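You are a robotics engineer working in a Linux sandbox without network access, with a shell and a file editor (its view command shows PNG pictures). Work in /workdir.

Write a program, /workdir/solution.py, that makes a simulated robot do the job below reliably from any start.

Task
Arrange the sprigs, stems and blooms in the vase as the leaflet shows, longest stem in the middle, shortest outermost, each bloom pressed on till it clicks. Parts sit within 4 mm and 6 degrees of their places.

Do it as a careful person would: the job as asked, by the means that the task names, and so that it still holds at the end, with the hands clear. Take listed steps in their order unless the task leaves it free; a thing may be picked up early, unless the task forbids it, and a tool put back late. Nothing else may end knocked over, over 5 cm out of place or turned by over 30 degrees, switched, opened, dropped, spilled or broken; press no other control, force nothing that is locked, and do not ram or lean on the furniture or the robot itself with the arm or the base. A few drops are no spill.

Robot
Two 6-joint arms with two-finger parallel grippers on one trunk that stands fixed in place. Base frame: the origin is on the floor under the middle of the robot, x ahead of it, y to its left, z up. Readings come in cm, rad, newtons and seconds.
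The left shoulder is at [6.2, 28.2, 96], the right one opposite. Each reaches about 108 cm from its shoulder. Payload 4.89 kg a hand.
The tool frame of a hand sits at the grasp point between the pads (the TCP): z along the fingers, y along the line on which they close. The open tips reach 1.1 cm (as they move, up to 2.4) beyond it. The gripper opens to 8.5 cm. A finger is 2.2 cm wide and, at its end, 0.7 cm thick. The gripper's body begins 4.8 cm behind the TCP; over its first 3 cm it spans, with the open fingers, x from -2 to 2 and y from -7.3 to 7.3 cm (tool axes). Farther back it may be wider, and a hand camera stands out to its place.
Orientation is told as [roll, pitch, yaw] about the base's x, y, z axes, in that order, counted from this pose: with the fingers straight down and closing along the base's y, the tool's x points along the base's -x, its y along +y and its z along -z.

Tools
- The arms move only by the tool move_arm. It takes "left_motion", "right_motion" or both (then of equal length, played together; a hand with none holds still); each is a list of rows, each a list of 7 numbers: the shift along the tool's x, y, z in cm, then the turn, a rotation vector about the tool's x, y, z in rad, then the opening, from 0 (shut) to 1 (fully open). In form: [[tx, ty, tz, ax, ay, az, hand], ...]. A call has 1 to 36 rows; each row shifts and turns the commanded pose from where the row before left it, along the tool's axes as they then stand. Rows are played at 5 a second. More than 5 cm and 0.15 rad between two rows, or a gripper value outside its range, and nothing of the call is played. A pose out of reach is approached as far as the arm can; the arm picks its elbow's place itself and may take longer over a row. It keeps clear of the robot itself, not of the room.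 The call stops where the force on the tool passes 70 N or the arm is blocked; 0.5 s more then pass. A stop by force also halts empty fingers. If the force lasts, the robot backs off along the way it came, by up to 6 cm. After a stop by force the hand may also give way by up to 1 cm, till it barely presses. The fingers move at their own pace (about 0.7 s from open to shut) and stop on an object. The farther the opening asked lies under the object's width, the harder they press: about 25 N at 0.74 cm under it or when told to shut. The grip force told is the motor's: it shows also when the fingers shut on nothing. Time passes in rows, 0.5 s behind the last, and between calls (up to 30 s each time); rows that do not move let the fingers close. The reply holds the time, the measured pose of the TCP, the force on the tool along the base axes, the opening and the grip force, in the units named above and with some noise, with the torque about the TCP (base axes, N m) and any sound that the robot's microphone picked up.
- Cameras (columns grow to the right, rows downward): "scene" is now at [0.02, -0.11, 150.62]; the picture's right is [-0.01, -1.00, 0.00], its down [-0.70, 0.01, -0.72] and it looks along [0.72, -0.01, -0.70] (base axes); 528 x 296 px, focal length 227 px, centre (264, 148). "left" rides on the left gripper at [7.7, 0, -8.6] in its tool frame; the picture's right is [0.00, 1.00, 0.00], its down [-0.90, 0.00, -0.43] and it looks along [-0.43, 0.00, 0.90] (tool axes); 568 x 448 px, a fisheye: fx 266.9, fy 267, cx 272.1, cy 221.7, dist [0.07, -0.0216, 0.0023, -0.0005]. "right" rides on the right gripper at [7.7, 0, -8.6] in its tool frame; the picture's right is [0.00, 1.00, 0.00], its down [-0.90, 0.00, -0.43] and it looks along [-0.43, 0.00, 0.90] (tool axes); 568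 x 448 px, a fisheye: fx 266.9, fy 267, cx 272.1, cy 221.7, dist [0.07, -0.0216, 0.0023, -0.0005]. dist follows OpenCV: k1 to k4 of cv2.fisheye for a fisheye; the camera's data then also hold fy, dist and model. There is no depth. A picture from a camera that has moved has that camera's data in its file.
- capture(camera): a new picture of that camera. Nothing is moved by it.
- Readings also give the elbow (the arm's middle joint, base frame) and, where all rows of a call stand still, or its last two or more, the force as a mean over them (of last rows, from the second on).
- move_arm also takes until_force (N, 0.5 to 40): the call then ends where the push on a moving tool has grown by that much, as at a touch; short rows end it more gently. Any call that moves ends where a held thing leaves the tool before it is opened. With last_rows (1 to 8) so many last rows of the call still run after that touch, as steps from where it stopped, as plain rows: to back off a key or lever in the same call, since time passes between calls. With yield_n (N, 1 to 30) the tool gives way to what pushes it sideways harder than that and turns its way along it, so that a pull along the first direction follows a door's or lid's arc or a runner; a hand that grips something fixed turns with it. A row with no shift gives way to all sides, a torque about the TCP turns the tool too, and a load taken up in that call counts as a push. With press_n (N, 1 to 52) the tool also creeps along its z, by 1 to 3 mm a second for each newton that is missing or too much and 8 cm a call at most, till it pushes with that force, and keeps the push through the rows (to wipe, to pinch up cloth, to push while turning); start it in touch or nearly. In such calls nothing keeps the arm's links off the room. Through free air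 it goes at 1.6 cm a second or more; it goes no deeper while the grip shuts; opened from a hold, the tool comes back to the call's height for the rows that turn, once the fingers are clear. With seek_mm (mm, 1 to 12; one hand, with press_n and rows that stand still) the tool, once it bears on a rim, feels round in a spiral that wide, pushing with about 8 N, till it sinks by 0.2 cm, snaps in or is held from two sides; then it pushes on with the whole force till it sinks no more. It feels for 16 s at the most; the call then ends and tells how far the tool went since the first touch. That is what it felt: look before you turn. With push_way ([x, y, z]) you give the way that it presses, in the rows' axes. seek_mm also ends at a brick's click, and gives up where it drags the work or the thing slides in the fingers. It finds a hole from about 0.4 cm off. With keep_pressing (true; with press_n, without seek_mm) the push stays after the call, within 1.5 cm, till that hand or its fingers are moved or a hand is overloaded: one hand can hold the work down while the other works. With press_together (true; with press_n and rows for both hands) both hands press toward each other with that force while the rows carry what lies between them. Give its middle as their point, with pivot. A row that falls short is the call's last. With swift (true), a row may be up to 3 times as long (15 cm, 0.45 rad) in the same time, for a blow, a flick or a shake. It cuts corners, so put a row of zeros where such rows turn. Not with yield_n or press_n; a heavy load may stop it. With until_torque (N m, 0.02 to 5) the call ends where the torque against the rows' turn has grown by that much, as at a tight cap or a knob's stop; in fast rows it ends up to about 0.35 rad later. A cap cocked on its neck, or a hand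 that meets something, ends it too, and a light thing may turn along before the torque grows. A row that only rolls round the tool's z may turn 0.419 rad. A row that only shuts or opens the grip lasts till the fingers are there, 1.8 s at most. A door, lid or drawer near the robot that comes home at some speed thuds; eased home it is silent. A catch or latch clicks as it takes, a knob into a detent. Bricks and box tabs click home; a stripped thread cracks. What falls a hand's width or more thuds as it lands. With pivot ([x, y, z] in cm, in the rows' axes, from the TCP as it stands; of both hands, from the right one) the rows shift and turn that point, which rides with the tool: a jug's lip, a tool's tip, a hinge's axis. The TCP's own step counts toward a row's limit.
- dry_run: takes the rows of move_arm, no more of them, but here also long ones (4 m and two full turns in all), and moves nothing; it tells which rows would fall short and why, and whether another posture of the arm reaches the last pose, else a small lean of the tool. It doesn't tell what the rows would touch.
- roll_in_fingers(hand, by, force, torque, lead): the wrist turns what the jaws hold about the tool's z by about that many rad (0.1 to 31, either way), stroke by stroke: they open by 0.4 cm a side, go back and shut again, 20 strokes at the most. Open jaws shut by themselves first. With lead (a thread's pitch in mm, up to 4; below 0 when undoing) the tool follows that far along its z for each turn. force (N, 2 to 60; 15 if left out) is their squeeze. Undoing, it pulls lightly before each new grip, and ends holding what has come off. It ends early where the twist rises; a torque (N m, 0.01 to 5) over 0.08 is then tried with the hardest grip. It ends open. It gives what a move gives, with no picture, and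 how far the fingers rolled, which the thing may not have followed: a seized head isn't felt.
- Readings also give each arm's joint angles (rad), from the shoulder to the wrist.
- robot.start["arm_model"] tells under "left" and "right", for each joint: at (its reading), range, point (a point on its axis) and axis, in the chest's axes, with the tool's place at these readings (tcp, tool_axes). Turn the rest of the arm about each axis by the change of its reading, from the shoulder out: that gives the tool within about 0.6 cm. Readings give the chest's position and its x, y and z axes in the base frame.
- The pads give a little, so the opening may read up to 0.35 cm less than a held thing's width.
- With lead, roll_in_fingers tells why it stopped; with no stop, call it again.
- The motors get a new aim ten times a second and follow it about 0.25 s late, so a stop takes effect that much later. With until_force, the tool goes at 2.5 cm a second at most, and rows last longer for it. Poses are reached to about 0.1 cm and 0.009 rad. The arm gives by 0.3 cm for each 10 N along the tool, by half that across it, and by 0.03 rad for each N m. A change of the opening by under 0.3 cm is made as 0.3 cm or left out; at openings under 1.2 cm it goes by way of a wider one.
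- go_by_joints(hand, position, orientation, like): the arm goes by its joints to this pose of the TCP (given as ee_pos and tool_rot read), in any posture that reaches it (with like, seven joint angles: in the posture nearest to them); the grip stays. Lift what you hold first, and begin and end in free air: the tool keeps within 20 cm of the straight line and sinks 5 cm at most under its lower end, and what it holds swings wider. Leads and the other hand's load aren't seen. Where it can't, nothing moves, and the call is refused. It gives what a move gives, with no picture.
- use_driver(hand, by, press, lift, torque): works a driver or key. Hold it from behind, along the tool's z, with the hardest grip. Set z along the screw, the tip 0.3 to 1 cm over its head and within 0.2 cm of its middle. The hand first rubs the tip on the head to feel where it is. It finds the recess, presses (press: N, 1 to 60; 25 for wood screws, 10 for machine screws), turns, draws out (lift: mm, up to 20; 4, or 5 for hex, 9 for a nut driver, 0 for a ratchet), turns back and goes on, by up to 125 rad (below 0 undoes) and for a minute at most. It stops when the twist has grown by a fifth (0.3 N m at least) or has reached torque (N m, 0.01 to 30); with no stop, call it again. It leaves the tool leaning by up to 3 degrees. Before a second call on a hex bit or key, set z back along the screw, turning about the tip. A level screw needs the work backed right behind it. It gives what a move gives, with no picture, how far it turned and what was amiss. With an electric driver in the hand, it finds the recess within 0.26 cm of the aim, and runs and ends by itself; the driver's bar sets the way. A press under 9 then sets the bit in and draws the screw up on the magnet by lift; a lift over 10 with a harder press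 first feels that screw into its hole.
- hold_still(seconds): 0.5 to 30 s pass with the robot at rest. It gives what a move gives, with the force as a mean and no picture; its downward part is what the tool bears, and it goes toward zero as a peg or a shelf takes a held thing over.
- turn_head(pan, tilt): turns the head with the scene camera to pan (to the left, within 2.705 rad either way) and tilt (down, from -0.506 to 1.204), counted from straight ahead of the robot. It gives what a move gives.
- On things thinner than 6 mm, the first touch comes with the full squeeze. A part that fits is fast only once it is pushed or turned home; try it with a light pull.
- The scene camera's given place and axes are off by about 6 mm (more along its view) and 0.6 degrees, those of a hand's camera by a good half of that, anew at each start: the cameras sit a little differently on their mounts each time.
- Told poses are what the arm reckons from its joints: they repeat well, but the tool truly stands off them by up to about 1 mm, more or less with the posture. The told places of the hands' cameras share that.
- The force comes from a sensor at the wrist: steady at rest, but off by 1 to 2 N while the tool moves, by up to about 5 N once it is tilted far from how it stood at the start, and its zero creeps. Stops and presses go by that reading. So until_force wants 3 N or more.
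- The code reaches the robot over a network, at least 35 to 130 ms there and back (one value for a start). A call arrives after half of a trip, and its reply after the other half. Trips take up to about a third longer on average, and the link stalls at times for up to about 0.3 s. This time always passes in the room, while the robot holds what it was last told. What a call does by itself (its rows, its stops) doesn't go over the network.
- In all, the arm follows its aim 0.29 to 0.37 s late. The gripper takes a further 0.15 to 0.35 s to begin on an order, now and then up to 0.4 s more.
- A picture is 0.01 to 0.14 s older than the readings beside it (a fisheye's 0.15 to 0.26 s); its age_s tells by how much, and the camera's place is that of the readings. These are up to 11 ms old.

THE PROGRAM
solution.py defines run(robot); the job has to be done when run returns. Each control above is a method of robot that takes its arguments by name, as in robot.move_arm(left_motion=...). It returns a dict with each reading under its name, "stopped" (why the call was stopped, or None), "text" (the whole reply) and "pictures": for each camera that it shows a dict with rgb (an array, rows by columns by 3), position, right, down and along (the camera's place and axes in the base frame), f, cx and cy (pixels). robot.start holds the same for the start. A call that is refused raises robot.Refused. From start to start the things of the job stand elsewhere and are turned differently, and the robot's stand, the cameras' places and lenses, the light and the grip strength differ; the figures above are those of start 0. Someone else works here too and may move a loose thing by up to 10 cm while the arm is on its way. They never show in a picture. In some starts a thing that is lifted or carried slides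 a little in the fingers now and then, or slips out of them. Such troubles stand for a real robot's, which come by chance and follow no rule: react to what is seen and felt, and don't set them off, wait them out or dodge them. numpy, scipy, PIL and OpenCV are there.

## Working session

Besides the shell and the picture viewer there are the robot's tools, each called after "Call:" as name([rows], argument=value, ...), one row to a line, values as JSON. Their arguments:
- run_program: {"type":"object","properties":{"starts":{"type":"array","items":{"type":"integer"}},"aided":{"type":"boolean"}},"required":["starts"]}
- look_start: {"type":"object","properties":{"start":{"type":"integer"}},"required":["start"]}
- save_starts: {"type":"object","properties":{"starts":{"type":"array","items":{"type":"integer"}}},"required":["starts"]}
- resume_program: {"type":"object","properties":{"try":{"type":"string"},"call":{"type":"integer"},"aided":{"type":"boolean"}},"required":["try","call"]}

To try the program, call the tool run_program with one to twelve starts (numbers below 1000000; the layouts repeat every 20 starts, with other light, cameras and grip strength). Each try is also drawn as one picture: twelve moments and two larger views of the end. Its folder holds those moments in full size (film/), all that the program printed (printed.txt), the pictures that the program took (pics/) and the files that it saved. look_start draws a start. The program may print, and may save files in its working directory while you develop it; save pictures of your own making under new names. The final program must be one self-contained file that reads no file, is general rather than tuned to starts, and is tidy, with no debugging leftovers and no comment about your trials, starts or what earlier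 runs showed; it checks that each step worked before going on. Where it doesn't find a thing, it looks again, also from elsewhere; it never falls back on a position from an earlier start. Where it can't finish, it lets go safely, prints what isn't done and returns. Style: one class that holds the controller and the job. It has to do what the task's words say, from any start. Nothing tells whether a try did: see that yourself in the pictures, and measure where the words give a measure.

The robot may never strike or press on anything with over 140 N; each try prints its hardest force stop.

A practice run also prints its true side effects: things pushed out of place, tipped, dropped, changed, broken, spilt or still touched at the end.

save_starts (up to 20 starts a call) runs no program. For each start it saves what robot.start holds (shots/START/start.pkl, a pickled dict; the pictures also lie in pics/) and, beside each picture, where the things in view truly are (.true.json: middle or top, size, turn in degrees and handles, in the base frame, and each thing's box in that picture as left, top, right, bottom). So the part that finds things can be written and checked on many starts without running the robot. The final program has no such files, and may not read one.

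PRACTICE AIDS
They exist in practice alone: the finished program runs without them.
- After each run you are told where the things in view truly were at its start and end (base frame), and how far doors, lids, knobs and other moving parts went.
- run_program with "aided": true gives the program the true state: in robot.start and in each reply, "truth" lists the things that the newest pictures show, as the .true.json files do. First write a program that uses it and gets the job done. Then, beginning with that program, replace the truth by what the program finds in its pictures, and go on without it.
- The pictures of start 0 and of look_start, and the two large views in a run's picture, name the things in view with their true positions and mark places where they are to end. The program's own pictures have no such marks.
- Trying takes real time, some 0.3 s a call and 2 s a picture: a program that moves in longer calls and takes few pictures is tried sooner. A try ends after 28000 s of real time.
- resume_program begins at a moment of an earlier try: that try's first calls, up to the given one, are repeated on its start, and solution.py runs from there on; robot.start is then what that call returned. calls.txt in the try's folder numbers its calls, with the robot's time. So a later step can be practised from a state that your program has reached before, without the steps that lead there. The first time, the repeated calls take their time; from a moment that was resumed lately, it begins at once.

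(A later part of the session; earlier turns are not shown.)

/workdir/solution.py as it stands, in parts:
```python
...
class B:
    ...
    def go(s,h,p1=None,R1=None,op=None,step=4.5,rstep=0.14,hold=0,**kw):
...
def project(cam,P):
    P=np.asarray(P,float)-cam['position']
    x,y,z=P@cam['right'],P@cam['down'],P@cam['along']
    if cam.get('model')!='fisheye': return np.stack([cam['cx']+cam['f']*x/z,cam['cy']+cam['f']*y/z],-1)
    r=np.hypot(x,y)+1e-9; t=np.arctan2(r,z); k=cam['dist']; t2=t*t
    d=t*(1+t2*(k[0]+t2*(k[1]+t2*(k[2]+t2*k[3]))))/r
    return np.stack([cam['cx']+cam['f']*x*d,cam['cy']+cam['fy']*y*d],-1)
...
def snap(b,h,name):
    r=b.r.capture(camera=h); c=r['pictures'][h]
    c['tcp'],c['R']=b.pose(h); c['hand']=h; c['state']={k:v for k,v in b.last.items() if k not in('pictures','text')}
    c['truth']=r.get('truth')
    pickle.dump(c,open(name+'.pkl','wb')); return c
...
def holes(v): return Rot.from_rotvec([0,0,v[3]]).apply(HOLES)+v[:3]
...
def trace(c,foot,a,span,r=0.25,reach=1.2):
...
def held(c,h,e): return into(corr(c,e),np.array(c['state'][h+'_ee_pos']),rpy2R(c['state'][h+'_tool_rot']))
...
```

```bash
cd /workdir; mkdir -p src; cat > src/00_head.py <<'E'
"""Arranges sprigs, stems and blooms in the vase as the leaflet shows.

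Lengths are in cm and angles in rad. A pose is a 4 x 4 matrix in the base frame.
A part is a line: its foot, and the axis that points up once it stands in the vase.
"""
from types import SimpleNamespace

import cv2
import numpy as np
from scipy import ndimage
from scipy.optimize import least_squares
from scipy.spatial.transform import Rotation

HANDS = ("left", "right")
OTHER = {"left": "right", "right": "left"}
AHEAD, LEFT, UP = np.eye(3)

# The arm (right one; the left is its mirror image) and the gripper.
SHOULDER = np.array([6.0, -42.0, 96.0])
UPPER_ARM, FOREARM, WRIST_SIDE, WRIST_AHEAD, TOOL = 42.5, 39.2, 13.4, 10.0, 24.2
JOINT_LOW = np.array([-1.2, -1.0, 0.22, -0.9, 0.4, -3.0])
JOINT_HIGH = np.array([1.4, 1.85, 2.6, 4.5, 2.74, 3.0])
FULL_GAP = 8.5
ROW_SHIFT, ROW_TURN = 4.7, 0.143

# The kit.
VASE_HALF = np.array([10.0, 3.8, 3.25])
HOLES = np.array([[x, 1.8, 0] for x in (-8, -4, 0, 4, 8)] + [[x, -2.2, 0] for x in (-6, 0, 6)])
ROD_RADIUS = 0.25


def unit(v):
    return v / np.maximum(np.linalg.norm(v, axis=-1, keepdims=True), 1e-12)


def pose(rotation=np.eye(3), position=np.zeros(3)):
    rotation, position = np.asarray(rotation), np.asarray(position)
    result = np.zeros(np.broadcast_shapes(rotation.shape[:-2], position.shape[:-1]) + (4, 4))
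    result[..., :3, :3], result[..., :3, 3], result[..., 3, 3] = rotation, position, 1
    return result


def carry(frame, points):
    """Points given in a frame (or in each of several), seen from outside it."""
    moved = np.atleast_2d(points) @ np.swapaxes(frame[..., :3, :3], -1, -2) + frame[..., None, :3, 3]
    return moved[..., 0, :] if np.ndim(points) == 1 else moved


def shifted(frame, by):
    return pose(frame[..., :3, :3], frame[..., :3, 3] + by)


def turn(vector):
    return Rotation.from_rotvec(vector).as_matrix()


def swing(start, end):
    """The least rotation that takes one direction into another."""
    normal = np.cross(start, end)
    return turn(unit(normal) * np.arctan2(np.linalg.norm(normal), start @ end))


def angle(a, b):
    return np.arccos(np.clip(np.sum(a * b, axis=-1), -1, 1))


def line_frame(foot, axis):
    """A pose with its origin at the foot and its z along the axis."""
    side = unit(np.cross(UP if abs(axis[2]) < 0.9 else AHEAD, axis))
    return pose(np.c_[side, np.cross(axis, side), axis], foot)


def combinations(*values):
    return [grid.ravel() for grid in np.meshgrid(*values, indexing="ij")]


def distances(a, b):
    squares = (a * a).sum(-1)[..., :, None] + (b * b).sum(-1)[..., None, :] - 2 * a @ np.swapaxes(b, -1, -2)
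    return np.sqrt(np.maximum(squares, 0))


class FlowerArranger:
    """The controller of both arms, their cameras, and the job."""

E
cat > src/20_arms.py <<'E'
    # ---------------------------------------------------------------- the arms' geometry

    @staticmethod
    def forward(hand, joints):
        """For rows of joint angles: the tool's poses, and balls (x, y, z, radius) that cover the links."""
        q = np.atleast_2d(joints).T[..., None]
        out = np.cos(q[0]) * AHEAD + np.sin(q[0]) * LEFT
        side = np.cross(UP, out)

        def leaning(by):
            return np.sin(by) * out + np.cos(by) * UP

        elbow = SHOULDER + UPPER_ARM * leaning(q[1])
        wrist = elbow + FOREARM * leaning(q[1] + q[2])
        pitch = q[1] + q[2] - q[3]
        link = leaning(pitch + np.pi / 2)
        knee = wrist + WRIST_SIDE * side
        z = np.cos(q[4]) * side - np.sin(q[4]) * leaning(pitch)
        x = -np.cos(q[5]) * link - np.sin(q[5]) * np.cross(z, link)
        tool = pose(np.stack([x, np.cross(z, x), z], -1), knee + WRIST_AHEAD * link + TOOL * z)
        balls = [(elbow + (wrist - elbow) * t, 6.5 - 1.5 * t) for t in np.linspace(0, 1, 9)]
        balls += [(elbow + 13.8 * side, 8.0), (wrist + 6 * side, 4.8), (knee, 5.0),
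                  (knee - 3.5 * link, 4.8), (knee + 5 * link, 4.6)]
        links = np.stack([np.c_[centre, np.full(len(centre), radius)] for centre, radius in balls], 1)
        if hand == "left":
            mirror = np.array([1.0, -1.0, 1.0, 1.0])
            return tool * mirror * mirror[:, None], links * mirror
        return tool, links

    @staticmethod
    def inverse(hand, tools):
        """The joint angles for each pose of the tool, NaN where it is out of reach."""
        tools = np.reshape(tools, (-1, 4, 4))
        if hand == "left":
            mirror = np.array([1.0, -1.0, 1.0, 1.0])
            tools = tools * mirror * mirror[:, None]
        x, z = tools[:, :3, 0], tools[:, :3, 2]
        centre = tools[:, :3, 3] - TOOL * z - SHOULDER
        with np.errstate(invalid="ignore"):
            base = np.arctan2(centre[:, 1], centre[:, 0]) - np.arcsin(WRIST_SIDE / np.hypot(*centre[:, :2].T))
            out = np.c_[np.cos(base), np.sin(base), 0 * base]
            pitch = np.arctan2(-(z * out).sum(1), -z[:, 2])
            link = np.cos(pitch)[:, None] * out - np.sin(pitch)[:, None] * UP
            wrist = centre - WRIST_AHEAD * link
            far, high = (wrist * out).sum(1), wrist[:, 2]
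            elbow = np.arccos((far ** 2 + high ** 2 - UPPER_ARM ** 2 - FOREARM ** 2) / (2 * UPPER_ARM * FOREARM))
            lift = np.arctan2(far, high) - np.arctan2(FOREARM * np.sin(elbow), UPPER_ARM + FOREARM * np.cos(elbow))
            roll = np.arctan2((x * np.cross(link, z)).sum(1), -(x * link).sum(1))
            joints = np.c_[base, lift, elbow, lift + elbow - pitch, angle(z, np.cross(UP, out)), roll]
            joints[~np.all((joints > JOINT_LOW) & (joints < JOINT_HIGH), axis=1)] = np.nan
        return joints

    @staticmethod
    def tip_reach(gap):
        """How far the finger tips lie beyond the TCP."""
        return np.sqrt(5.72 ** 2 - (gap / 2 - 0.55) ** 2) - 3.32

    def hand_balls(self, gap):
        """Balls in the tool's frame that cover the gripper and, as the last four, its camera."""
        tip, pad = self.tip_reach(gap), gap / 2
        finger = [(0.75, pad + 0.37, tip - 0.35, 0.38), (0.25, pad + 0.37, tip - 0.35, 0.38)]
        finger += [(0.45, pad + 0.68, tip - back, 0.7) for back in (1.3, 2.3, 3.3)]
        finger += [(0.5, pad + 0.9, tip - 4.6, 1.0), (0.5, pad + 2.3, tip - 5.1, 1.05),
                   (0.7, pad / 2 + 4.2, tip / 2 - 6.3, 1.25), (0.7, 5.7, -7.6, 1.35),
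                   (0.8, pad / 2 + 1.2, tip / 2 - 5.7, 1.15), (0.0, 2.0, -7.2, 2.4)]
        balls = {(sx * x, sy * y, z, radius) for x, y, z, radius in finger for sx in (-1, 1) for sy in (-1, 1)}
        body = [(0, 0, z, radius) for z, radius in ((-11.2, 4.1), (-15, 4.2), (-19.5, 4.6), (-24.2, 5), (-27.7, 4.8))]
        body += [(-4.3, y, z, 1.8) for y in (-0.9, 0.9) for z in (-9.5, -11.5)] + [(5, 0, -11.8, 1.8)]
        camera = [(x, y, z, 2.0) for x, z in ((7.4, -10.4), (9.2, -9.5)) for y in (-1, 1)]
        return np.array(sorted(balls) + body + camera)

    def arm_balls(self, hand, joints, gap=None, load=True):
        """For rows of joint angles: all balls of the arm, the hand and, if asked, what it holds."""
        tools, links = self.forward(hand, joints)
        local = self.hand_balls(self.gap(hand) if gap is None else gap)
        if load and self.held[hand]:
            local = np.vstack([self.part_balls(self.held[hand], self.held[hand].in_hand), local])
        radii = np.broadcast_to(local[:, 3:], (len(tools), len(local), 1))
        return np.concatenate([links, np.concatenate([carry(tools, local[:, :3]), radii], -1)], 1)

    # ---------------------------------------------------------------- clearances

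    @staticmethod
    def between(balls, others):
        """The least distance between two sets of balls, for each row of sets."""
        if not others.shape[-2]:
            return np.full(len(balls), np.inf)
        balls, others = balls.astype(np.float32), others.astype(np.float32)
        others = np.broadcast_to(others, (len(balls),) + others.shape[-2:])
        least = []
        for first in range(0, len(balls), 64):
            a, b = balls[first:first + 64], others[first:first + 64]
            origin = a[:, -1:, :3]
            gaps = distances(a[..., :3] - origin, b[..., :3] - origin) - a[..., 3, None] - b[:, None, :, 3]
            least.append(gaps.min((1, 2)))
        return np.concatenate(least) if least else np.zeros(0)

    @staticmethod
    def from_box(balls, frame, half):
        beyond = np.abs(carry(np.linalg.inv(frame), balls[..., :3])) - half
        return np.linalg.norm(np.maximum(beyond, 0), axis=-1) + np.minimum(beyond.max(-1), 0) - balls[..., 3]

    def from_fixtures(self, balls):
        """The distance from the table, the boards, the vase and the unexplored space behind them."""
        height = balls[..., 2] - self.table
        gaps = np.minimum(height, 0.8 * (self.far_limit + 0.75 * height - balls[..., 0])) - balls[..., 3]
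        for frame, half in self.boxes():
            gaps = np.minimum(gaps, self.from_box(balls, frame, half))
        return gaps.min(-1)

    def standing_balls(self, without=()):
        """The balls of all parts whose places are known and that no hand holds."""
        balls = [self.part_balls(part, part.frame) for part in self.parts
                 if part.frame is not None and not any(part is skipped for skipped in without)]
        return np.vstack(balls + [np.zeros((0, 4))])

    def from_things(self, balls, without=()):
        return np.minimum(self.from_fixtures(balls), self.between(balls, self.standing_balls(without)))

    def room(self, postures):
        """The clearance of both arms (rows of 2 x 6 angles) from the things and from each other."""
        balls = []
        for index, hand in enumerate(HANDS):
            still = not np.ptp(postures[:, index], axis=0).any()
            balls.append(self.arm_balls(hand, postures[:1 if still else None, index]))
        gaps = [np.minimum(self.from_things(arm), (arm[:, -40:, 0] - 20).min(1)) for arm in balls]
        gaps.append(self.between(*sorted(balls, key=len, reverse=True)) - 0.5)
        return np.stack(np.broadcast_arrays(*gaps), 1)

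    # ---------------------------------------------------------------- moving

    def tool(self, hand):
        rotation = Rotation.from_euler("xyz", self.state[hand + "_tool_rot"]).as_matrix()
        return pose(rotation * [-1, 1, -1], self.state[hand + "_ee_pos"])

    def joints(self, hand):
        return np.delete(self.state[hand + "_joint angles"], 2)

    def gap(self, hand):
        return self.state[hand + "_finger_gap"]

    def rows(self, hand, tools):
        """Rows that lead from the present pose through the given ones."""
        path = np.concatenate([[self.tool(hand)], tools])
        steps = np.linalg.inv(path[:-1]) @ path[1:]
        turns = Rotation.from_matrix(steps[:, :3, :3]).as_rotvec()
        return np.c_[steps[:, :3, 3], turns, np.full(len(steps), self.opening[hand])].tolist()

    def play(self, motions, rest=0, **options):
        """Plays rows for one or both hands. Tells whether they ran without a stop."""
        motions = {hand: rows + [[0.0] * 6 + [self.opening[hand]]] * rest for hand, rows in motions.items()}
        for first in range(0, max(map(len, motions.values())), 36):
            self.state = self.robot.move_arm(
                **{hand + "_motion": rows[first:first + 36] for hand, rows in motions.items()}, **options)
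            if self.state["stopped"]:
                return False
        return True

    def straight(self, hand, goal, step=ROW_SHIFT):
        """Evenly spaced poses on the straight way from the tool to a goal."""
        start = self.tool(hand)
        shift = goal[:3, 3] - start[:3, 3]
        twist = Rotation.from_matrix(goal[:3, :3] @ start[:3, :3].T).as_rotvec()
        count = int(max(np.linalg.norm(shift) / step, np.linalg.norm(twist) / ROW_TURN)) + 1
        share = np.arange(1, count + 1)[:, None] / count
        return pose(turn(share * twist) @ start[:3, :3], start[:3, 3] + share * shift)

    def slide(self, hand, goal, step=ROW_SHIFT, rest=0, **options):
        return self.play({hand: self.rows(hand, self.straight(hand, goal, step))}, rest, **options)

    def set_gap(self, hand, gap):
        self.opening[hand] = float(np.clip(gap / FULL_GAP, 0, 1))
        self.play({hand: []}, rest=1)

    def spaced(self, start, end, fineness=1):
        """Postures on the line between two, as far apart as a row may go."""
        share = np.linspace(0, 1, 25)
        line = start + share[:, None, None] * (end - start)
        cost = np.abs(np.diff(line, axis=0)).max((1, 2)) / 0.2
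        for index, hand in enumerate(HANDS):
            tools = self.forward(hand, line[:, index])[0]
            steps = np.linalg.inv(tools[:-1]) @ tools[1:]
            cost = np.maximum(cost, np.linalg.norm(steps[:, :3, 3], axis=1) / ROW_SHIFT)
            cost = np.maximum(cost, Rotation.from_matrix(steps[:, :3, :3]).magnitude() / ROW_TURN)
        total = np.r_[0, np.cumsum(cost + 1e-9)]
        marks = np.linspace(0, total[-1], int(total[-1] * fineness) + 2)[1:]
        return start + np.interp(marks, total, share)[:, None, None] * (end - start)

    def route(self, start, goal):
        """Corner postures of a free way for both arms, or None."""
        ends = np.array([start, goal])
        end_room = self.room(ends)

        def free(a, b):
            line = self.spaced(a, b, 3)
            away = np.abs(line[:, None] - ends).max((2, 3))
            needed = np.minimum(MARGIN, (end_room - 0.15 + 4 * away[..., None]).min(1))
            return bool(np.all(self.room(line) >= needed))

        def rows_needed(*corners):
            return sum(np.abs(b - a).max() for a, b in zip(corners, corners[1:]))

        if free(start, goal):
            return [goal]
        moving = np.abs(goal - start).max(1) > 1e-6
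        exits = [[end] + self.retreats(end, moving) for end in ends]
        ways = [[a, b] for a in exits[0] for b in exits[1]]
        for a in exits[0][::2]:
            for b in exits[1][::2]:
                ways += [[a, np.array([a[0], b[1]]), b], [a, np.array([b[0], a[1]]), b]]
        ways.sort(key=lambda way: rows_needed(start, *way, goal))
        for _ in range(300):
            a, b = (options[self.random.integers(len(options))] for options in exits)
            mix = self.random.dirichlet([1, 1, 1], 2)
            middle = mix[:, :1] * a + mix[:, 1:2] * b + mix[:, 2:] * PARKED + self.random.normal(0, 0.12, (2, 6))
            ways.append([a, np.clip(middle, JOINT_LOW, JOINT_HIGH), b])
        known = {}
        for way in ways:
            corners = [start] + way + [goal]
            legs = [(a, b) for a, b in zip(corners, corners[1:]) if np.any(a != b)]
            keys = [a.tobytes() + b.tobytes() for a, b in legs]
            if all(known.get(key, True) for key in keys) and all(
                    known[key] if key in known else known.setdefault(key, free(*leg)) for key, leg in zip(keys, legs)):
                return [b for _, b in legs]
        return None

    def retreats(self, posture, moving):
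        """Postures with the moving hands drawn back or raised."""
        options = []
        for back, rise in ((0, 7), (6, 0), (5, 9), (12, 3), (9, 17), (20, 10)):
            option = posture.copy()
            for index in np.flatnonzero(moving):
                tool = self.forward(HANDS[index], posture[index])[0][0]
                for inward in (0, 3, 6, 10):
                    joints = self.inverse(HANDS[index], shifted(tool, rise * UP - back * tool[:3, 2] - inward * AHEAD))[0]
                    if np.isfinite(joints[0]):
                        option[index] = joints
                        break
            options.append(option)
        return options

    def travel(self, goals, rest=1):
        """Brings one or both hands to joint angles by a free way. Tells whether they got there."""
        start = np.array([self.joints(hand) for hand in HANDS])
        goal = np.array([goals.get(hand, start[index]) for index, hand in enumerate(HANDS)])
        corners = self.route(start, goal)
        if corners is None:
            return False
        legs = [self.spaced(a, b) for a, b in zip([start] + corners, corners)]
        line = np.concatenate([np.concatenate([leg, leg[-1:]]) for leg in legs])[:-1]
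        tools = {hand: self.forward(hand, line[:, index])[0] for index, hand in enumerate(HANDS)
                 if hand in goals or np.ptp(line[:, index], axis=0).any()}
        if not self.play({hand: self.rows(hand, way) for hand, way in tools.items()}, rest):
            return False
        return all(np.linalg.norm(self.tool(hand)[:3, 3] - way[-1, :3, 3]) < 1 for hand, way in tools.items())

E
python3 - <<'E'
s=open('/workdir/src/00_head.py').read()
s=s.replace("FULL_GAP = 8.5\n","PARKED = np.array([-0.1, -0.1, 1.75, 1.85, 1.57, -0.1])\nFULL_GAP = 8.5\nMARGIN = 1.8\n")
open('/workdir/src/00_head.py','w').write(s)
E
cat > src/30_cam.py <<'E'
    # ---------------------------------------------------------------- cameras

    @staticmethod
    def told_frame(picture):
        axes = Rotation.from_matrix(np.c_[picture["right"], picture["down"], picture["along"]])
        return pose(axes.as_matrix(), picture["position"])

    @staticmethod
    def lens_pixels(lens, local):
        """Where points given in a fisheye camera's frame appear in its picture."""
        off_axis = np.hypot(local[..., 0], local[..., 1]) + 1e-9
        theta = np.minimum(np.arctan2(off_axis, local[..., 2]), 1.5)
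        scale = theta * np.polyval([*lens["dist"][::-1], 1], theta ** 2) / off_axis
        return local[..., :2] * scale[..., None] * [lens["f"], lens["fy"]] + [lens["cx"], lens["cy"]]

    def pixels(self, view, points):
        return self.lens_pixels(view.lens, (points - view.frame[:3, 3]) @ view.frame[:3, :3])

    @staticmethod
    def rays(view, pixels):
        lens = view.lens
        flat = (pixels - np.array([lens["cx"], lens["cy"]])) / [lens["f"], lens["fy"]]
        radius = theta = np.linalg.norm(flat, axis=-1, keepdims=True)
        for _ in range(6):
            theta = radius / np.polyval([*lens["dist"][::-1], 1], theta ** 2)
        return np.concatenate([unit(flat) * np.sin(theta), np.cos(theta)], -1) @ view.frame[:3, :3].T

    def sample(self, view, image, points):
        """The values of an image of this view at a two-dimensional array of points."""
        at = self.pixels(view, points).astype(np.float32)
        return cv2.remap(image, at[..., 0], at[..., 1], cv2.INTER_LINEAR)

    def take(self, hand):
        """A new picture of a hand's camera, with neutral things made grey."""
        picture = self.robot.capture(camera=hand)["pictures"][hand]
        return self.make_view(hand, picture)

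    def make_view(self, hand, picture):
        rgb = picture["rgb"].astype(np.float32)
        brightest = rgb.max(-1)
        neutral = rgb[(brightest > 60) & (brightest < 245) & (rgb.min(-1) > 0.72 * brightest)]
        if len(neutral):
            rgb /= np.median(neutral / neutral.mean(-1, keepdims=True), axis=0)
        told = self.told_frame(picture)
        return SimpleNamespace(
            hand=hand, lens=picture, rgb=rgb, told=told, frame=told @ self.lens_fix[hand],
            green=rgb @ np.float32([-0.6, 1, -0.4]),
            robot=np.vstack([self.arm_balls(side, self.joints(side), load=False)[0, :-4 if side == hand else None]
                             for side in HANDS]))

    @staticmethod
    def blocked(eyes, points, balls):
        """For each eye and each point: whether one of the balls lies between them."""
        sight = points - eyes[..., None, :]
        far = np.linalg.norm(sight, axis=-1)[..., None]
        centres = balls[..., :3] - eyes[..., None, :]
        along = (sight / far) @ np.swapaxes(centres, -1, -2)
        reach = (centres ** 2).sum(-1) - balls[..., 3] ** 2
        return np.any((along > 0) & (along < far) & (along ** 2 > reach[..., None, :]), -1)

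    @staticmethod
    def in_picture(lens, at, border=6):
        height, width = lens["rgb"].shape[:2]
        inside = np.all((at > border) & (at < [width - border, height - border]), -1)
        return inside & (np.linalg.norm(at - [lens["cx"], lens["cy"]], axis=-1) < 1.1 * lens["f"] - border)

    def open_to(self, view, points):
        """Which points lie in the picture and are not hidden by the robot."""
        return self.in_picture(view.lens, self.pixels(view, points)) & ~self.blocked(view.frame[:3, 3], points, view.robot)

    def viewpoints(self, hand, points, elevations, ranges, other_joints=None, without=(), share=1.0):
        """Postures from which a hand's camera sees the points, with the camera's places."""
        middle = points.mean(0)
        azimuth, elevation, far, aside, roll = combinations(
            np.radians(np.arange(0, 360, 15)), np.radians(elevations), ranges, (0.1, 0.45),
            np.radians([-90, -60, -30, 0, 30, 60, 90, 180]))
        sight = -np.c_[np.cos(elevation) * np.cos(azimuth), np.cos(elevation) * np.sin(azimuth), np.sin(elevation)]
        right = np.c_[np.sin(azimuth), -np.cos(azimuth), 0 * azimuth]
        axes = np.stack([right, np.cross(sight, right), sight], -1) @ turn(np.outer(roll, UP)) @ turn(np.outer(-aside, AHEAD))
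        cameras = pose(axes, middle - far[:, None] * sight)
        joints = self.inverse(hand, cameras @ np.linalg.inv(self.mount[hand] @ self.lens_fix[hand]))
        keep = np.isfinite(joints[:, 0]) & (joints[:, 2] > 0.35)
        joints, cameras = joints[keep], cameras[keep]
        eyes = cameras[:, :3, 3]
        own = self.arm_balls(hand, joints)
        other = self.arm_balls(OTHER[hand], self.joints(OTHER[hand]) if other_joints is None else other_joints)[0]
        bare = self.arm_balls(OTHER[hand], self.joints(OTHER[hand]) if other_joints is None else other_joints, load=False)[0]
        lens = self.robot.start["pictures"][hand]
        seen = self.in_picture(lens, self.lens_pixels(lens, carry(np.linalg.inv(cameras), points)), 25)
        seen &= ~self.blocked(eyes, points, own[:, :-4] + [0, 0, 0, 0.15])
        seen &= ~self.blocked(eyes, points, np.vstack([bare, self.standing_balls(without)]))
        keep = seen.mean(1) >= share
        keep[keep] = (self.from_things(own[keep]) > MARGIN + 0.4) & (self.between(own[keep], other) > MARGIN + 0.9)
        return joints[keep], eyes[keep], seen[keep]

    def view_pair(self, hand, points, options, penalty=0, apart=1.1):
        """Of several viewpoints, two that are near at hand and see the points from different sides."""
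        joints, eyes, seen = options
        if len(joints) < 2:
            return []
        cost = penalty + 4 * (1 - seen.mean(1)) + 0.06 * np.linalg.norm(eyes - points.mean(0), axis=1)
        first = cost + 0.5 * np.abs(joints - self.joints(hand)).max(1)
        best = np.argsort(first)[:60]
        sight = unit(eyes - points.mean(0))
        spread = np.arcsin(np.linalg.norm(np.cross(sight[best, None], sight), axis=-1).clip(0, 1))
        total = first[best, None] + cost + 0.7 * np.abs(joints[best, None] - joints).max(-1) + 6 * np.maximum(apart - spread, 0)
        a, b = np.unravel_index(total.argmin(), total.shape)
        return [joints[best[a]], joints[b]]

E
```

```text
(no output)
```

```bash
cd /workdir; cat > src/10_init.py <<'E'
    def __init__(self, robot):
        self.robot = robot
        self.state = robot.start
        self.random = np.random.default_rng(0)
        self.opening = {hand: min(self.gap(hand) / FULL_GAP, 1.0) for hand in HANDS}
        self.held = dict.fromkeys(HANDS)
        self.mount = {hand: np.linalg.inv(self.tool(hand)) @ self.told_frame(robot.start["pictures"][hand])
                      for hand in HANDS}
        self.lens_fix = {hand: np.eye(4) for hand in HANDS}
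        self.table = min(self.tool(hand)[2, 3] for hand in HANDS) - 25
        self.far_limit = 100.0
        self.vase = None
        self.boards = {}
        self.parts = []

    # ---------------------------------------------------------------- the things' shapes

    @staticmethod
    def part_balls(part, frame):
        """Balls that cover a part."""
        if part.kind == "bloom":
            around = np.arange(10) * np.pi / 5
            balls = [(1.45 * np.cos(a), 1.45 * np.sin(a), 2.65, 1.02) for a in around]
            balls += [(0, 0, 0.4, 0.45), (0, 0, 1.1, 0.55), (0, 0, 2.5, 1.3)]
        elif part.kind == "sprig":
            balls = [(0, 0, height, 0.3) for height in np.arange(0.25, STALK, 0.5)]
            balls += [(0, 0, 7.2, 0.9), (0, 0, 8.6, 1.9), (0, 0, 9.8, 1.3)]
        else:
            balls = [(0, 0, height, 0.32) for height in np.linspace(0.25, part.length - 0.25, int(part.length / 0.6))]
        balls = np.array(balls, float)
        return np.c_[carry(frame, balls[:, :3]), balls[:, 3]]

    def boxes(self):
        """The vase and the boards as boxes: their poses and half sizes."""
        boxes = [box for board in self.boards.values() for box in board]
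        if self.vase is not None:
            boxes.append((shifted(self.vase, -VASE_HALF[2] * UP), VASE_HALF))
        return boxes

E
sed -i 's/^ROD_RADIUS = 0.25/ROD_RADIUS = 0.25\nSTALK = 6.4/' src/00_head.py
cat > src/40_vase.py <<'E'
    # ---------------------------------------------------------------- finding the vase

    def ring_match(self, view, middle, half, cell):
        """How well each spot of a level square looks like a ringed hole, and the spots' offsets."""
        size = int(0.88 / cell)
        radius = np.hypot(*np.meshgrid(*[np.arange(-size, size + 1) * cell] * 2))
        ring = 1 - 0.8 * np.clip((0.31 - radius) / cell + 0.5, 0, 1)
        ring -= 0.6 * np.clip((0.07 - np.abs(radius - 0.58)) / cell + 0.5, 0, 1)
        blur = 0.0028 * np.linalg.norm(middle - view.frame[:3, 3]) / cell
        ring = cv2.GaussianBlur(ring.astype(np.float32), (0, 0), blur, borderType=cv2.BORDER_REPLICATE)
        offsets = np.arange(-int(half / cell) - size, int(half / cell) + size + 1) * cell
        x, y = np.meshgrid(offsets, offsets, indexing="ij")
        patch = self.sample(view, view.rgb[..., 0], middle + np.stack([x, y, 0 * x], -1))
        mean = cv2.blur(patch, ring.shape)
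        contrast = np.sqrt(np.maximum(cv2.blur(patch * patch, ring.shape) - mean * mean, 0)) / (mean + 20)
        match = cv2.matchTemplate(patch, ring, cv2.TM_CCOEFF_NORMED)
        return match * np.minimum(contrast[size:-size, size:-size] / 0.06, 1), offsets[size:-size]

    def spot_vase(self, view, middle, half):
        """The best fit of the hole pattern in a level square: its score and the pose of the vase's top."""
        match, offsets = self.ring_match(view, middle, half, 0.12)
        peaks = np.argwhere((match == ndimage.maximum_filter(match, 15)) & (match > 0.45))
        if not len(peaks):
            return 0.0, None
        peaks = peaks[np.argsort(-match[tuple(peaks.T)])[:16]]
        turns = turn(np.outer(np.radians(np.arange(0, 360, 1.5)), UP))
        patterns = (HOLES @ np.swapaxes(turns, 1, 2))[..., :2] / 0.12
        centres = peaks[:, None, None] - patterns
        cells = np.rint(centres[:, :, :, None] + patterns[:, None]).astype(int).clip(0, len(match) - 1)
        scores = (ndimage.maximum_filter(match, 3).clip(0) ** 2)[cells[..., 0], cells[..., 1]].sum(-1)
        best = np.unravel_index(scores.argmax(), scores.shape)
        return scores[best], pose(turns[best[1]], middle + np.r_[offsets[0] + 0.12 * centres[best], 0])

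    def ring_pixels(self, view, vase, half=0.5):
        """The indices and the exact pixels of the open holes that a view shows."""
        indices, found = [], []
        places = carry(vase, HOLES)
        for index in np.flatnonzero(self.open_to(view, places)):
            match, offsets = self.ring_match(view, places[index], half, 0.04)
            peak = np.array(np.unravel_index(match.argmax(), match.shape))
            if match.max() > 0.8 and 0 < peak.min() and peak.max() < len(match) - 1:
                lines = np.array([match[peak[0] - 1:peak[0] + 2, peak[1]], match[peak[0], peak[1] - 1:peak[1] + 2]])
                fine = (lines @ [0.5, 0, -0.5]) / (lines @ [1, -2, 1])
                indices.append(index)
                found.append(self.pixels(view, places[index] + np.r_[offsets[peak] + 0.04 * fine, 0]))
        return indices, np.reshape(found, (-1, 2))

    def calibrate(self, views):
        """Finds how the cameras truly sit on the hands, and the vase, from views of its holes."""
        sightings = []
        for view in views:
            score, vase = self.spot_vase(view, self.vase[:3, 3], 13)
            if score > 2.2:
                sightings.append((view, *self.ring_pixels(view, vase)))
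        sightings = [sighting for sighting in sightings if len(sighting[1]) >= 4]
        if any(sum(view.hand == hand for view, _, _ in sightings) < 3 for hand in HANDS):
            return False

        def unpack(x):
            fixes = {hand: pose(turn(fix[3:]), fix[:3]) for hand, fix in zip(HANDS, x[4:16].reshape(2, 6))}
            return self.vase @ pose(turn(x[3] * UP), x[:3]), fixes

        def misfit(x):
            vase, fixes = unpack(x)
            errors = []
            for view, indices, found in sightings:
                places = carry(vase, HOLES[indices]) + x[16:] * (0.5 if view.hand == "left" else -0.5)
                errors.append(self.lens_pixels(view.lens, carry(np.linalg.inv(view.told @ fixes[view.hand]), places)) - found)
            return np.concatenate(errors).ravel()

        spread = np.r_[[5.0] * 4, ([0.4] * 3 + [0.007] * 3) * 2, [0.05] * 3]
        x = least_squares(lambda x: np.r_[misfit(x), 0.3 * x / spread], np.zeros(19), loss="soft_l1").x
        if np.median(np.abs(misfit(x))) > 0.5:
            return False
        self.vase, self.lens_fix = unpack(x)
        self.table = self.vase[2, 3] - 2 * VASE_HALF[2]
        for view in views:
            view.frame = view.told @ self.lens_fix[view.hand]
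        return True

E
cat > src/50_rod.py <<'E'
    # ---------------------------------------------------------------- measuring stems and stalks

    def trace_rod(self, view, frame, span, reach, ends, radius=ROD_RADIUS):
        """Follows a green rod between two heights of its frame, up to `reach` from where it is expected.

        Gives rays (direction, height on the rod or None) that meet the rod's axis; `ends` lists the heights
        at which the green stops, each with the way it goes on from there.
        """
        cell = 0.04
        foot, axis, eye = frame[:3, 3], frame[:3, 2], view.frame[:3, 3]
        if np.linalg.norm(np.cross(axis, unit(foot - eye))) < 0.35:
            return []
        side = unit(np.cross(axis, foot - eye))
        heights = np.arange(span[0], span[1], 0.25)
        heights = heights[self.open_to(view, foot + heights[:, None] * axis)]
        if len(heights) < 4:
            return []

        def strip(at, line, across):
            middles = foot + at[:, None] * axis + np.polyval(line, at)[:, None] * side
            return self.sample(view, view.green, middles[:, None] + across[:, None] * side)

        def profiles(line, across):
            return np.mean([strip(heights + nudge, line, across) for nudge in (-0.08, 0, 0.08)], axis=0)

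        width = int(2 * radius / cell) | 1
        across = np.arange(-int(reach / cell) - width, int(reach / cell) + width + 1) * cell
        band = ndimage.uniform_filter1d(profiles([0, 0], across), width, axis=1)
        ridge = band - 0.5 * (np.roll(band, width, 1) + np.roll(band, -width, 1))
        ridge = np.clip(np.minimum(ridge, band), -10, 25)
        share = (heights - heights[0]) / np.ptp(heights)
        columns = np.arange(width, len(across) - width)
        cells = np.rint(columns[:, None, None] * (1 - share) + columns[:, None] * share).astype(int)
        scores = ridge[np.arange(len(heights)), cells].mean(-1)
        scores -= 0.8 * np.abs(across[columns, None] - across[columns]) / max(np.ptp(heights) / 4, 1)
        best = np.unravel_index(scores.argmax(), scores.shape)
        line = np.polyfit(heights[[0, -1]], across[columns[list(best)]], 1)

        half = int((radius + 0.3) / cell)
        rows = profiles(line, np.arange(-half, half + 1) * cell)
        core = rows[:, half - 3:half + 4].mean(1)
        rises = [core - flank[:, :3].mean(1) for flank in (rows, rows[:, ::-1])]
        reaches = [np.clip(1 - (core[:, None] - flank[:, :half]) / np.maximum(rise, 1e-3)[:, None], 0, 1).sum(1) * cell
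                   for flank, rise in zip((rows, rows[:, ::-1]), rises)]
        clean = (np.minimum(*rises) > np.maximum(5, 0.45 * core)) & (np.abs(sum(reaches) - 2 * radius) < 0.16)
        if clean.sum() < max(4, 0.3 * len(heights)):
            return []
        used, off = heights[clean], (reaches[1] - reaches[0])[clean] / 2
        line = line + least_squares(lambda x: np.polyval(x, used) - off, [0, 0], loss="cauchy", f_scale=0.02).x

        def ray(height):
            return unit(foot + height * axis + np.polyval(line, height) * side - eye)

        found = [(ray(used[0]), None), (ray(used[-1]), None)]
        level = np.median(core[clean])
        for height, onward in ends:
            at = height + onward * np.arange(-reach - 0.5, reach + 0.5, cell)
            rows = strip(at, line, np.arange(-half, half + 1) * cell)
            green = rows[:, half - 3:half + 4].mean(1) - np.minimum(rows[:, :3].mean(1), rows[:, -3:].mean(1)).clip(0)
            cut = np.cumsum((np.minimum(green, level) - 0.45 * level)[::-1])[::-1].argmax()
            sharp = 6 <= cut < len(at) - 6 and green[cut - 6:cut - 3].mean() < 0.3 * level < green[cut + 3:cut + 6].mean()
            if sharp and self.open_to(view, foot + (at[cut] + np.array([[-0.15], [0.15]])) * axis).all():
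                slant = abs(unit(foot + height * axis - eye) @ axis)
                found.append((ray(at[cut] + onward * 0.7 * radius * slant / np.sqrt(1 - slant ** 2)), height))
        return found

    @staticmethod
    def nudged(frame, x, pivot=0.0):
        """A part's frame, shifted by x[:3] and tipped by x[3:5] about a height on its axis."""
        tip = turn([x[3], x[4], 0])
        return frame @ pose(tip, np.asarray(x[:3]) + pivot * (UP - tip[:, 2]))

    @staticmethod
    def ray_misses(frame, traces):
        """By how much rays miss a part's axis, or their heights on it."""
        foot, axis = frame[:3, 3], frame[:3, 2]
        misses = []
        for eye, ray, height in traces:
            if height is None:
                misses.append((foot - eye) @ unit(np.cross(axis, ray)))
            else:
                misses.append(0.4 * (foot + height * axis - eye) @ unit(axis - (axis @ ray) * ray))
        return np.array(misses)

    def measure_rod(self, views, frame, span, ends, reach=1.2):
        """The frame of a rod as the views show it, or None if they don't agree on one."""
        for width in (reach, 0.5):
            traces = [[(view.frame[:3, 3], *ray) for ray in self.trace_rod(view, frame, span, width, ends)] for view in views]
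            normals = [unit(np.cross(trace[0][1], trace[1][1])) for trace in traces if trace]
            traces = sum(traces, [])
            if not any(np.linalg.norm(np.cross(a, b)) > 0.3 for a in normals for b in normals):
                return None
            if all(height is None for _, _, height in traces) and ends and width != reach:
                return None
            fit = least_squares(lambda x: np.r_[self.ray_misses(self.nudged(frame, x), traces), 0.01 * x],
                                np.zeros(5), loss="soft_l1", f_scale=0.05)
            frame = self.nudged(frame, fit.x)
        return frame if np.abs(fit.fun).max() < 0.2 else None

E
cat > dev/build.sh <<'E'
#!/bin/bash
# build.sh [extra files]: src + extras -> solution.py ; src alone -> dev/sol.py
cd /workdir; cat src/*.py > dev/sol.py; cat src/*.py "$@" > solution.py; python3 -m py_compile solution.py
E
chmod +x dev/build.sh
cat > dev/dbg.py <<'E'

# ======================= development wrapper
import pickle as _pk, time as _tm
np.set_printoptions(precision=2, suppress=True, linewidth=200)
def log(*a): print(*a, file=open('log.txt', 'a'))
class Tap:
    def __init__(s, robot):
        s.r = robot; s.start = robot.start; s.Refused = robot.Refused; s.n = 0; s.last = robot.start; s.job = None
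    def __getattr__(s, name):
        def call(**kw):
            r = getattr(s.r, name)(**kw); s.n += 1
            if name == 'capture':
                p = r['pictures'][kw['camera']]
                _pk.dump(dict(picture=p, hand=kw['camera'], state={k: v for k, v in s.last.items() if k not in ('pictures', 'text')}, truth=r.get('truth'),
                              fix=s.job and s.job.lens_fix, vase=s.job and s.job.vase), open(f'c{s.n:03d}.pkl', 'wb'))
                log(s.n, 'capture', kw['camera'])
            elif 'time' in r:
                s.last = r
                extra = [l for l in r['text'].split('\n') if not l.startswith(('left_', 'right_', 'chest', 'head', 'time', 'left j', 'right j', 'stopped'))]
                hs = [h for h in HANDS if h + '_motion' in kw] or HANDS
                log(s.n, name[:4], 't', r['time'], {k: (len(v) if 'motion' in k else v) for k, v in kw.items()},
                    *[f"| {h[0]} {r[h + '_ee_pos']} {r[h + '_tool_rot']} F{r[h + '_wrist_force']} gap {r[h + '_finger_gap']} {r[h + '_grip_force']}" for h in hs], r['stopped'] or '', extra or '')
            return r
        return call
def said(job):
    return [l for l in job.state['text'].split('\n') if not l.startswith(('left_', 'right_', 'chest', 'head', 'time', 'left j', 'right j'))]
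def tr(job, key, zmin=0):
    return [(t['name'], t['centre'], t['yaw'], t['tilt']) for t in (job.state.get('truth') or []) if key in t['name'] and t['centre'][2] > zmin]
def rpy(r, p=(0, 0, 0)):
    return pose(Rotation.from_euler('xyz', np.radians(r)).as_matrix() * [-1, 1, -1], np.array(p, float))
E
cat > dev/off.py <<'E'
import sys,pickle,glob,json,time,os
sys.path.insert(0,'/workdir/dev')
os.system('cat /workdir/src/*.py > /workdir/dev/sol.py')
from sol import *
np.set_printoptions(precision=2,suppress=True,linewidth=200)
def job_for(s):
    return FlowerArranger(SimpleNamespace(start=pickle.load(open(f'/workdir/shots/{s%20}/start.pkl','rb')),Refused=RuntimeError))
def view_of(job,f,fix=True):
    c=pickle.load(open(f,'rb'))
    job.state=c['state']
    if 'picture' in c:
        if fix and c['fix']: job.lens_fix=c['fix']
        v=job.make_view(c['hand'],c['picture'])
    else: v=job.make_view(c['hand'],c)
    v.state=c['state']; v.truth=c.get('truth'); v.vase=c.get('vase'); v.file=f
    return v
E
python3 - <<'E'
import sys; sys.path.insert(0,'/workdir/dev')
from off import *
j=job_for(12); V=[view_of(j,f) for f in sorted(glob.glob('/workdir/runs/004_start12/v*.pkl'))]
t=time.time()
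for z in np.arange(70,92,2.): 
    s,v=j.spot_vase(V[8],np.array([80,5,z]),28); print(z,round(s,2),None if v is None else v[:3,3])
print(time.time()-t)
j.vase=j.spot_vase(V[8],np.array([80,5,80.]),28)[1]
t=time.time(); print(j.calibrate(V),time.time()-t,j.vase[:3,3],[(f[:3,3],Rotation.from_matrix(f[:3,:3]).as_rotvec()*100) for f in j.lens_fix.values()])
S=[view_of(j,f) for f in sorted(glob.glob('/workdir/runs/004_start12/s0*.pkl'))]
a=np.array([np.cos(-.087),np.sin(-.087),0])
for c,L in [([82.3,34.5,76.4],11.3),([82.8,38.9,76.4],17.3),([81.9,30,76.4],14.3)]:
    f=line_frame(np.array(c)-a*L/2,a)
    for ends in ([(0,1)],[(L-.7,-1)]):
        g=j.measure_rod(S,f,(0.5,L-1.2),ends); print(None if g is None else (carry(g,[0,0,L/2]),g[:3,2]*100))
t=time.time(); o=j.viewpoints('left',np.array([[77,4,81.],[77,4,86]]),(15,30),(19,24)); print(len(o[0]),time.time()-t)
t=time.time(); r=j.route(np.array([PARKED,PARKED]),np.array([o[0][0],PARKED])); print(r,time.time()-t,j.forward('right',PARKED)[0])
E
```

```text
70.0 2.14 [83.65  5.69 70.  ]
72.0 2.88 [87.91 38.1  72.  ]
74.0 4.61 [115.84  21.8   74.  ]
76.0 2.28 [73.26  0.07 76.  ]
78.0 3.44 [77.93  4.36 78.  ]
80.0 7.28 [76.76  4.44 80.  ]
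82.0 3.94 [75.54  4.52 82.  ]
84.0 2.53 [72.67 -1.47 84.  ]
86.0 2.3 [76.81  3.24 86.  ]
88.0 1.98 [73.53  8.16 88.  ]
90.0 1.69 [75.11  0.9  90.  ]
0.44788599014282227
True 0.5870673656463623 [77.23  4.42 80.51] [(array([ 0.16,  0.05, -0.39]), array([-0.57, -0.11,  0.01])), (array([-0.16,  0.64, -0.1 ]), array([-0.31,  0.35,  0.1 ]))]
(array([82.27, 34.48, 76.38]), array([99.56, -9.33, -0.24]))
(array([82.22, 34.49, 76.38]), array([99.57, -9.3 , -0.24]))
(array([82.67, 38.97, 76.36]), array([99.57, -9.23, -0.17]))
(array([82.65, 38.97, 76.36]), array([99.57, -9.22, -0.16]))
(array([81.87, 30.  , 76.39]), array([99.56, -9.41, -0.24]))
(array([81.8 , 30.01, 76.39]), array([99.56, -9.4 , -0.26]))
571 0.023858070373535156
[array([[ 0.04,  1.17,  0.46,  1.  ,  0.88,  2.59],
       [-0.1 , -0.1 ,  1.75,  1.85,  1.57, -0.1 ]])] 0.004431247711181641 [[[ -0.98   0.     0.2   56.54]
  [ -0.     1.    -0.02 -33.58]
  [ -0.2   -0.02  -0.98 113.46]
  [  0.     0.     0.     1.  ]]]
```

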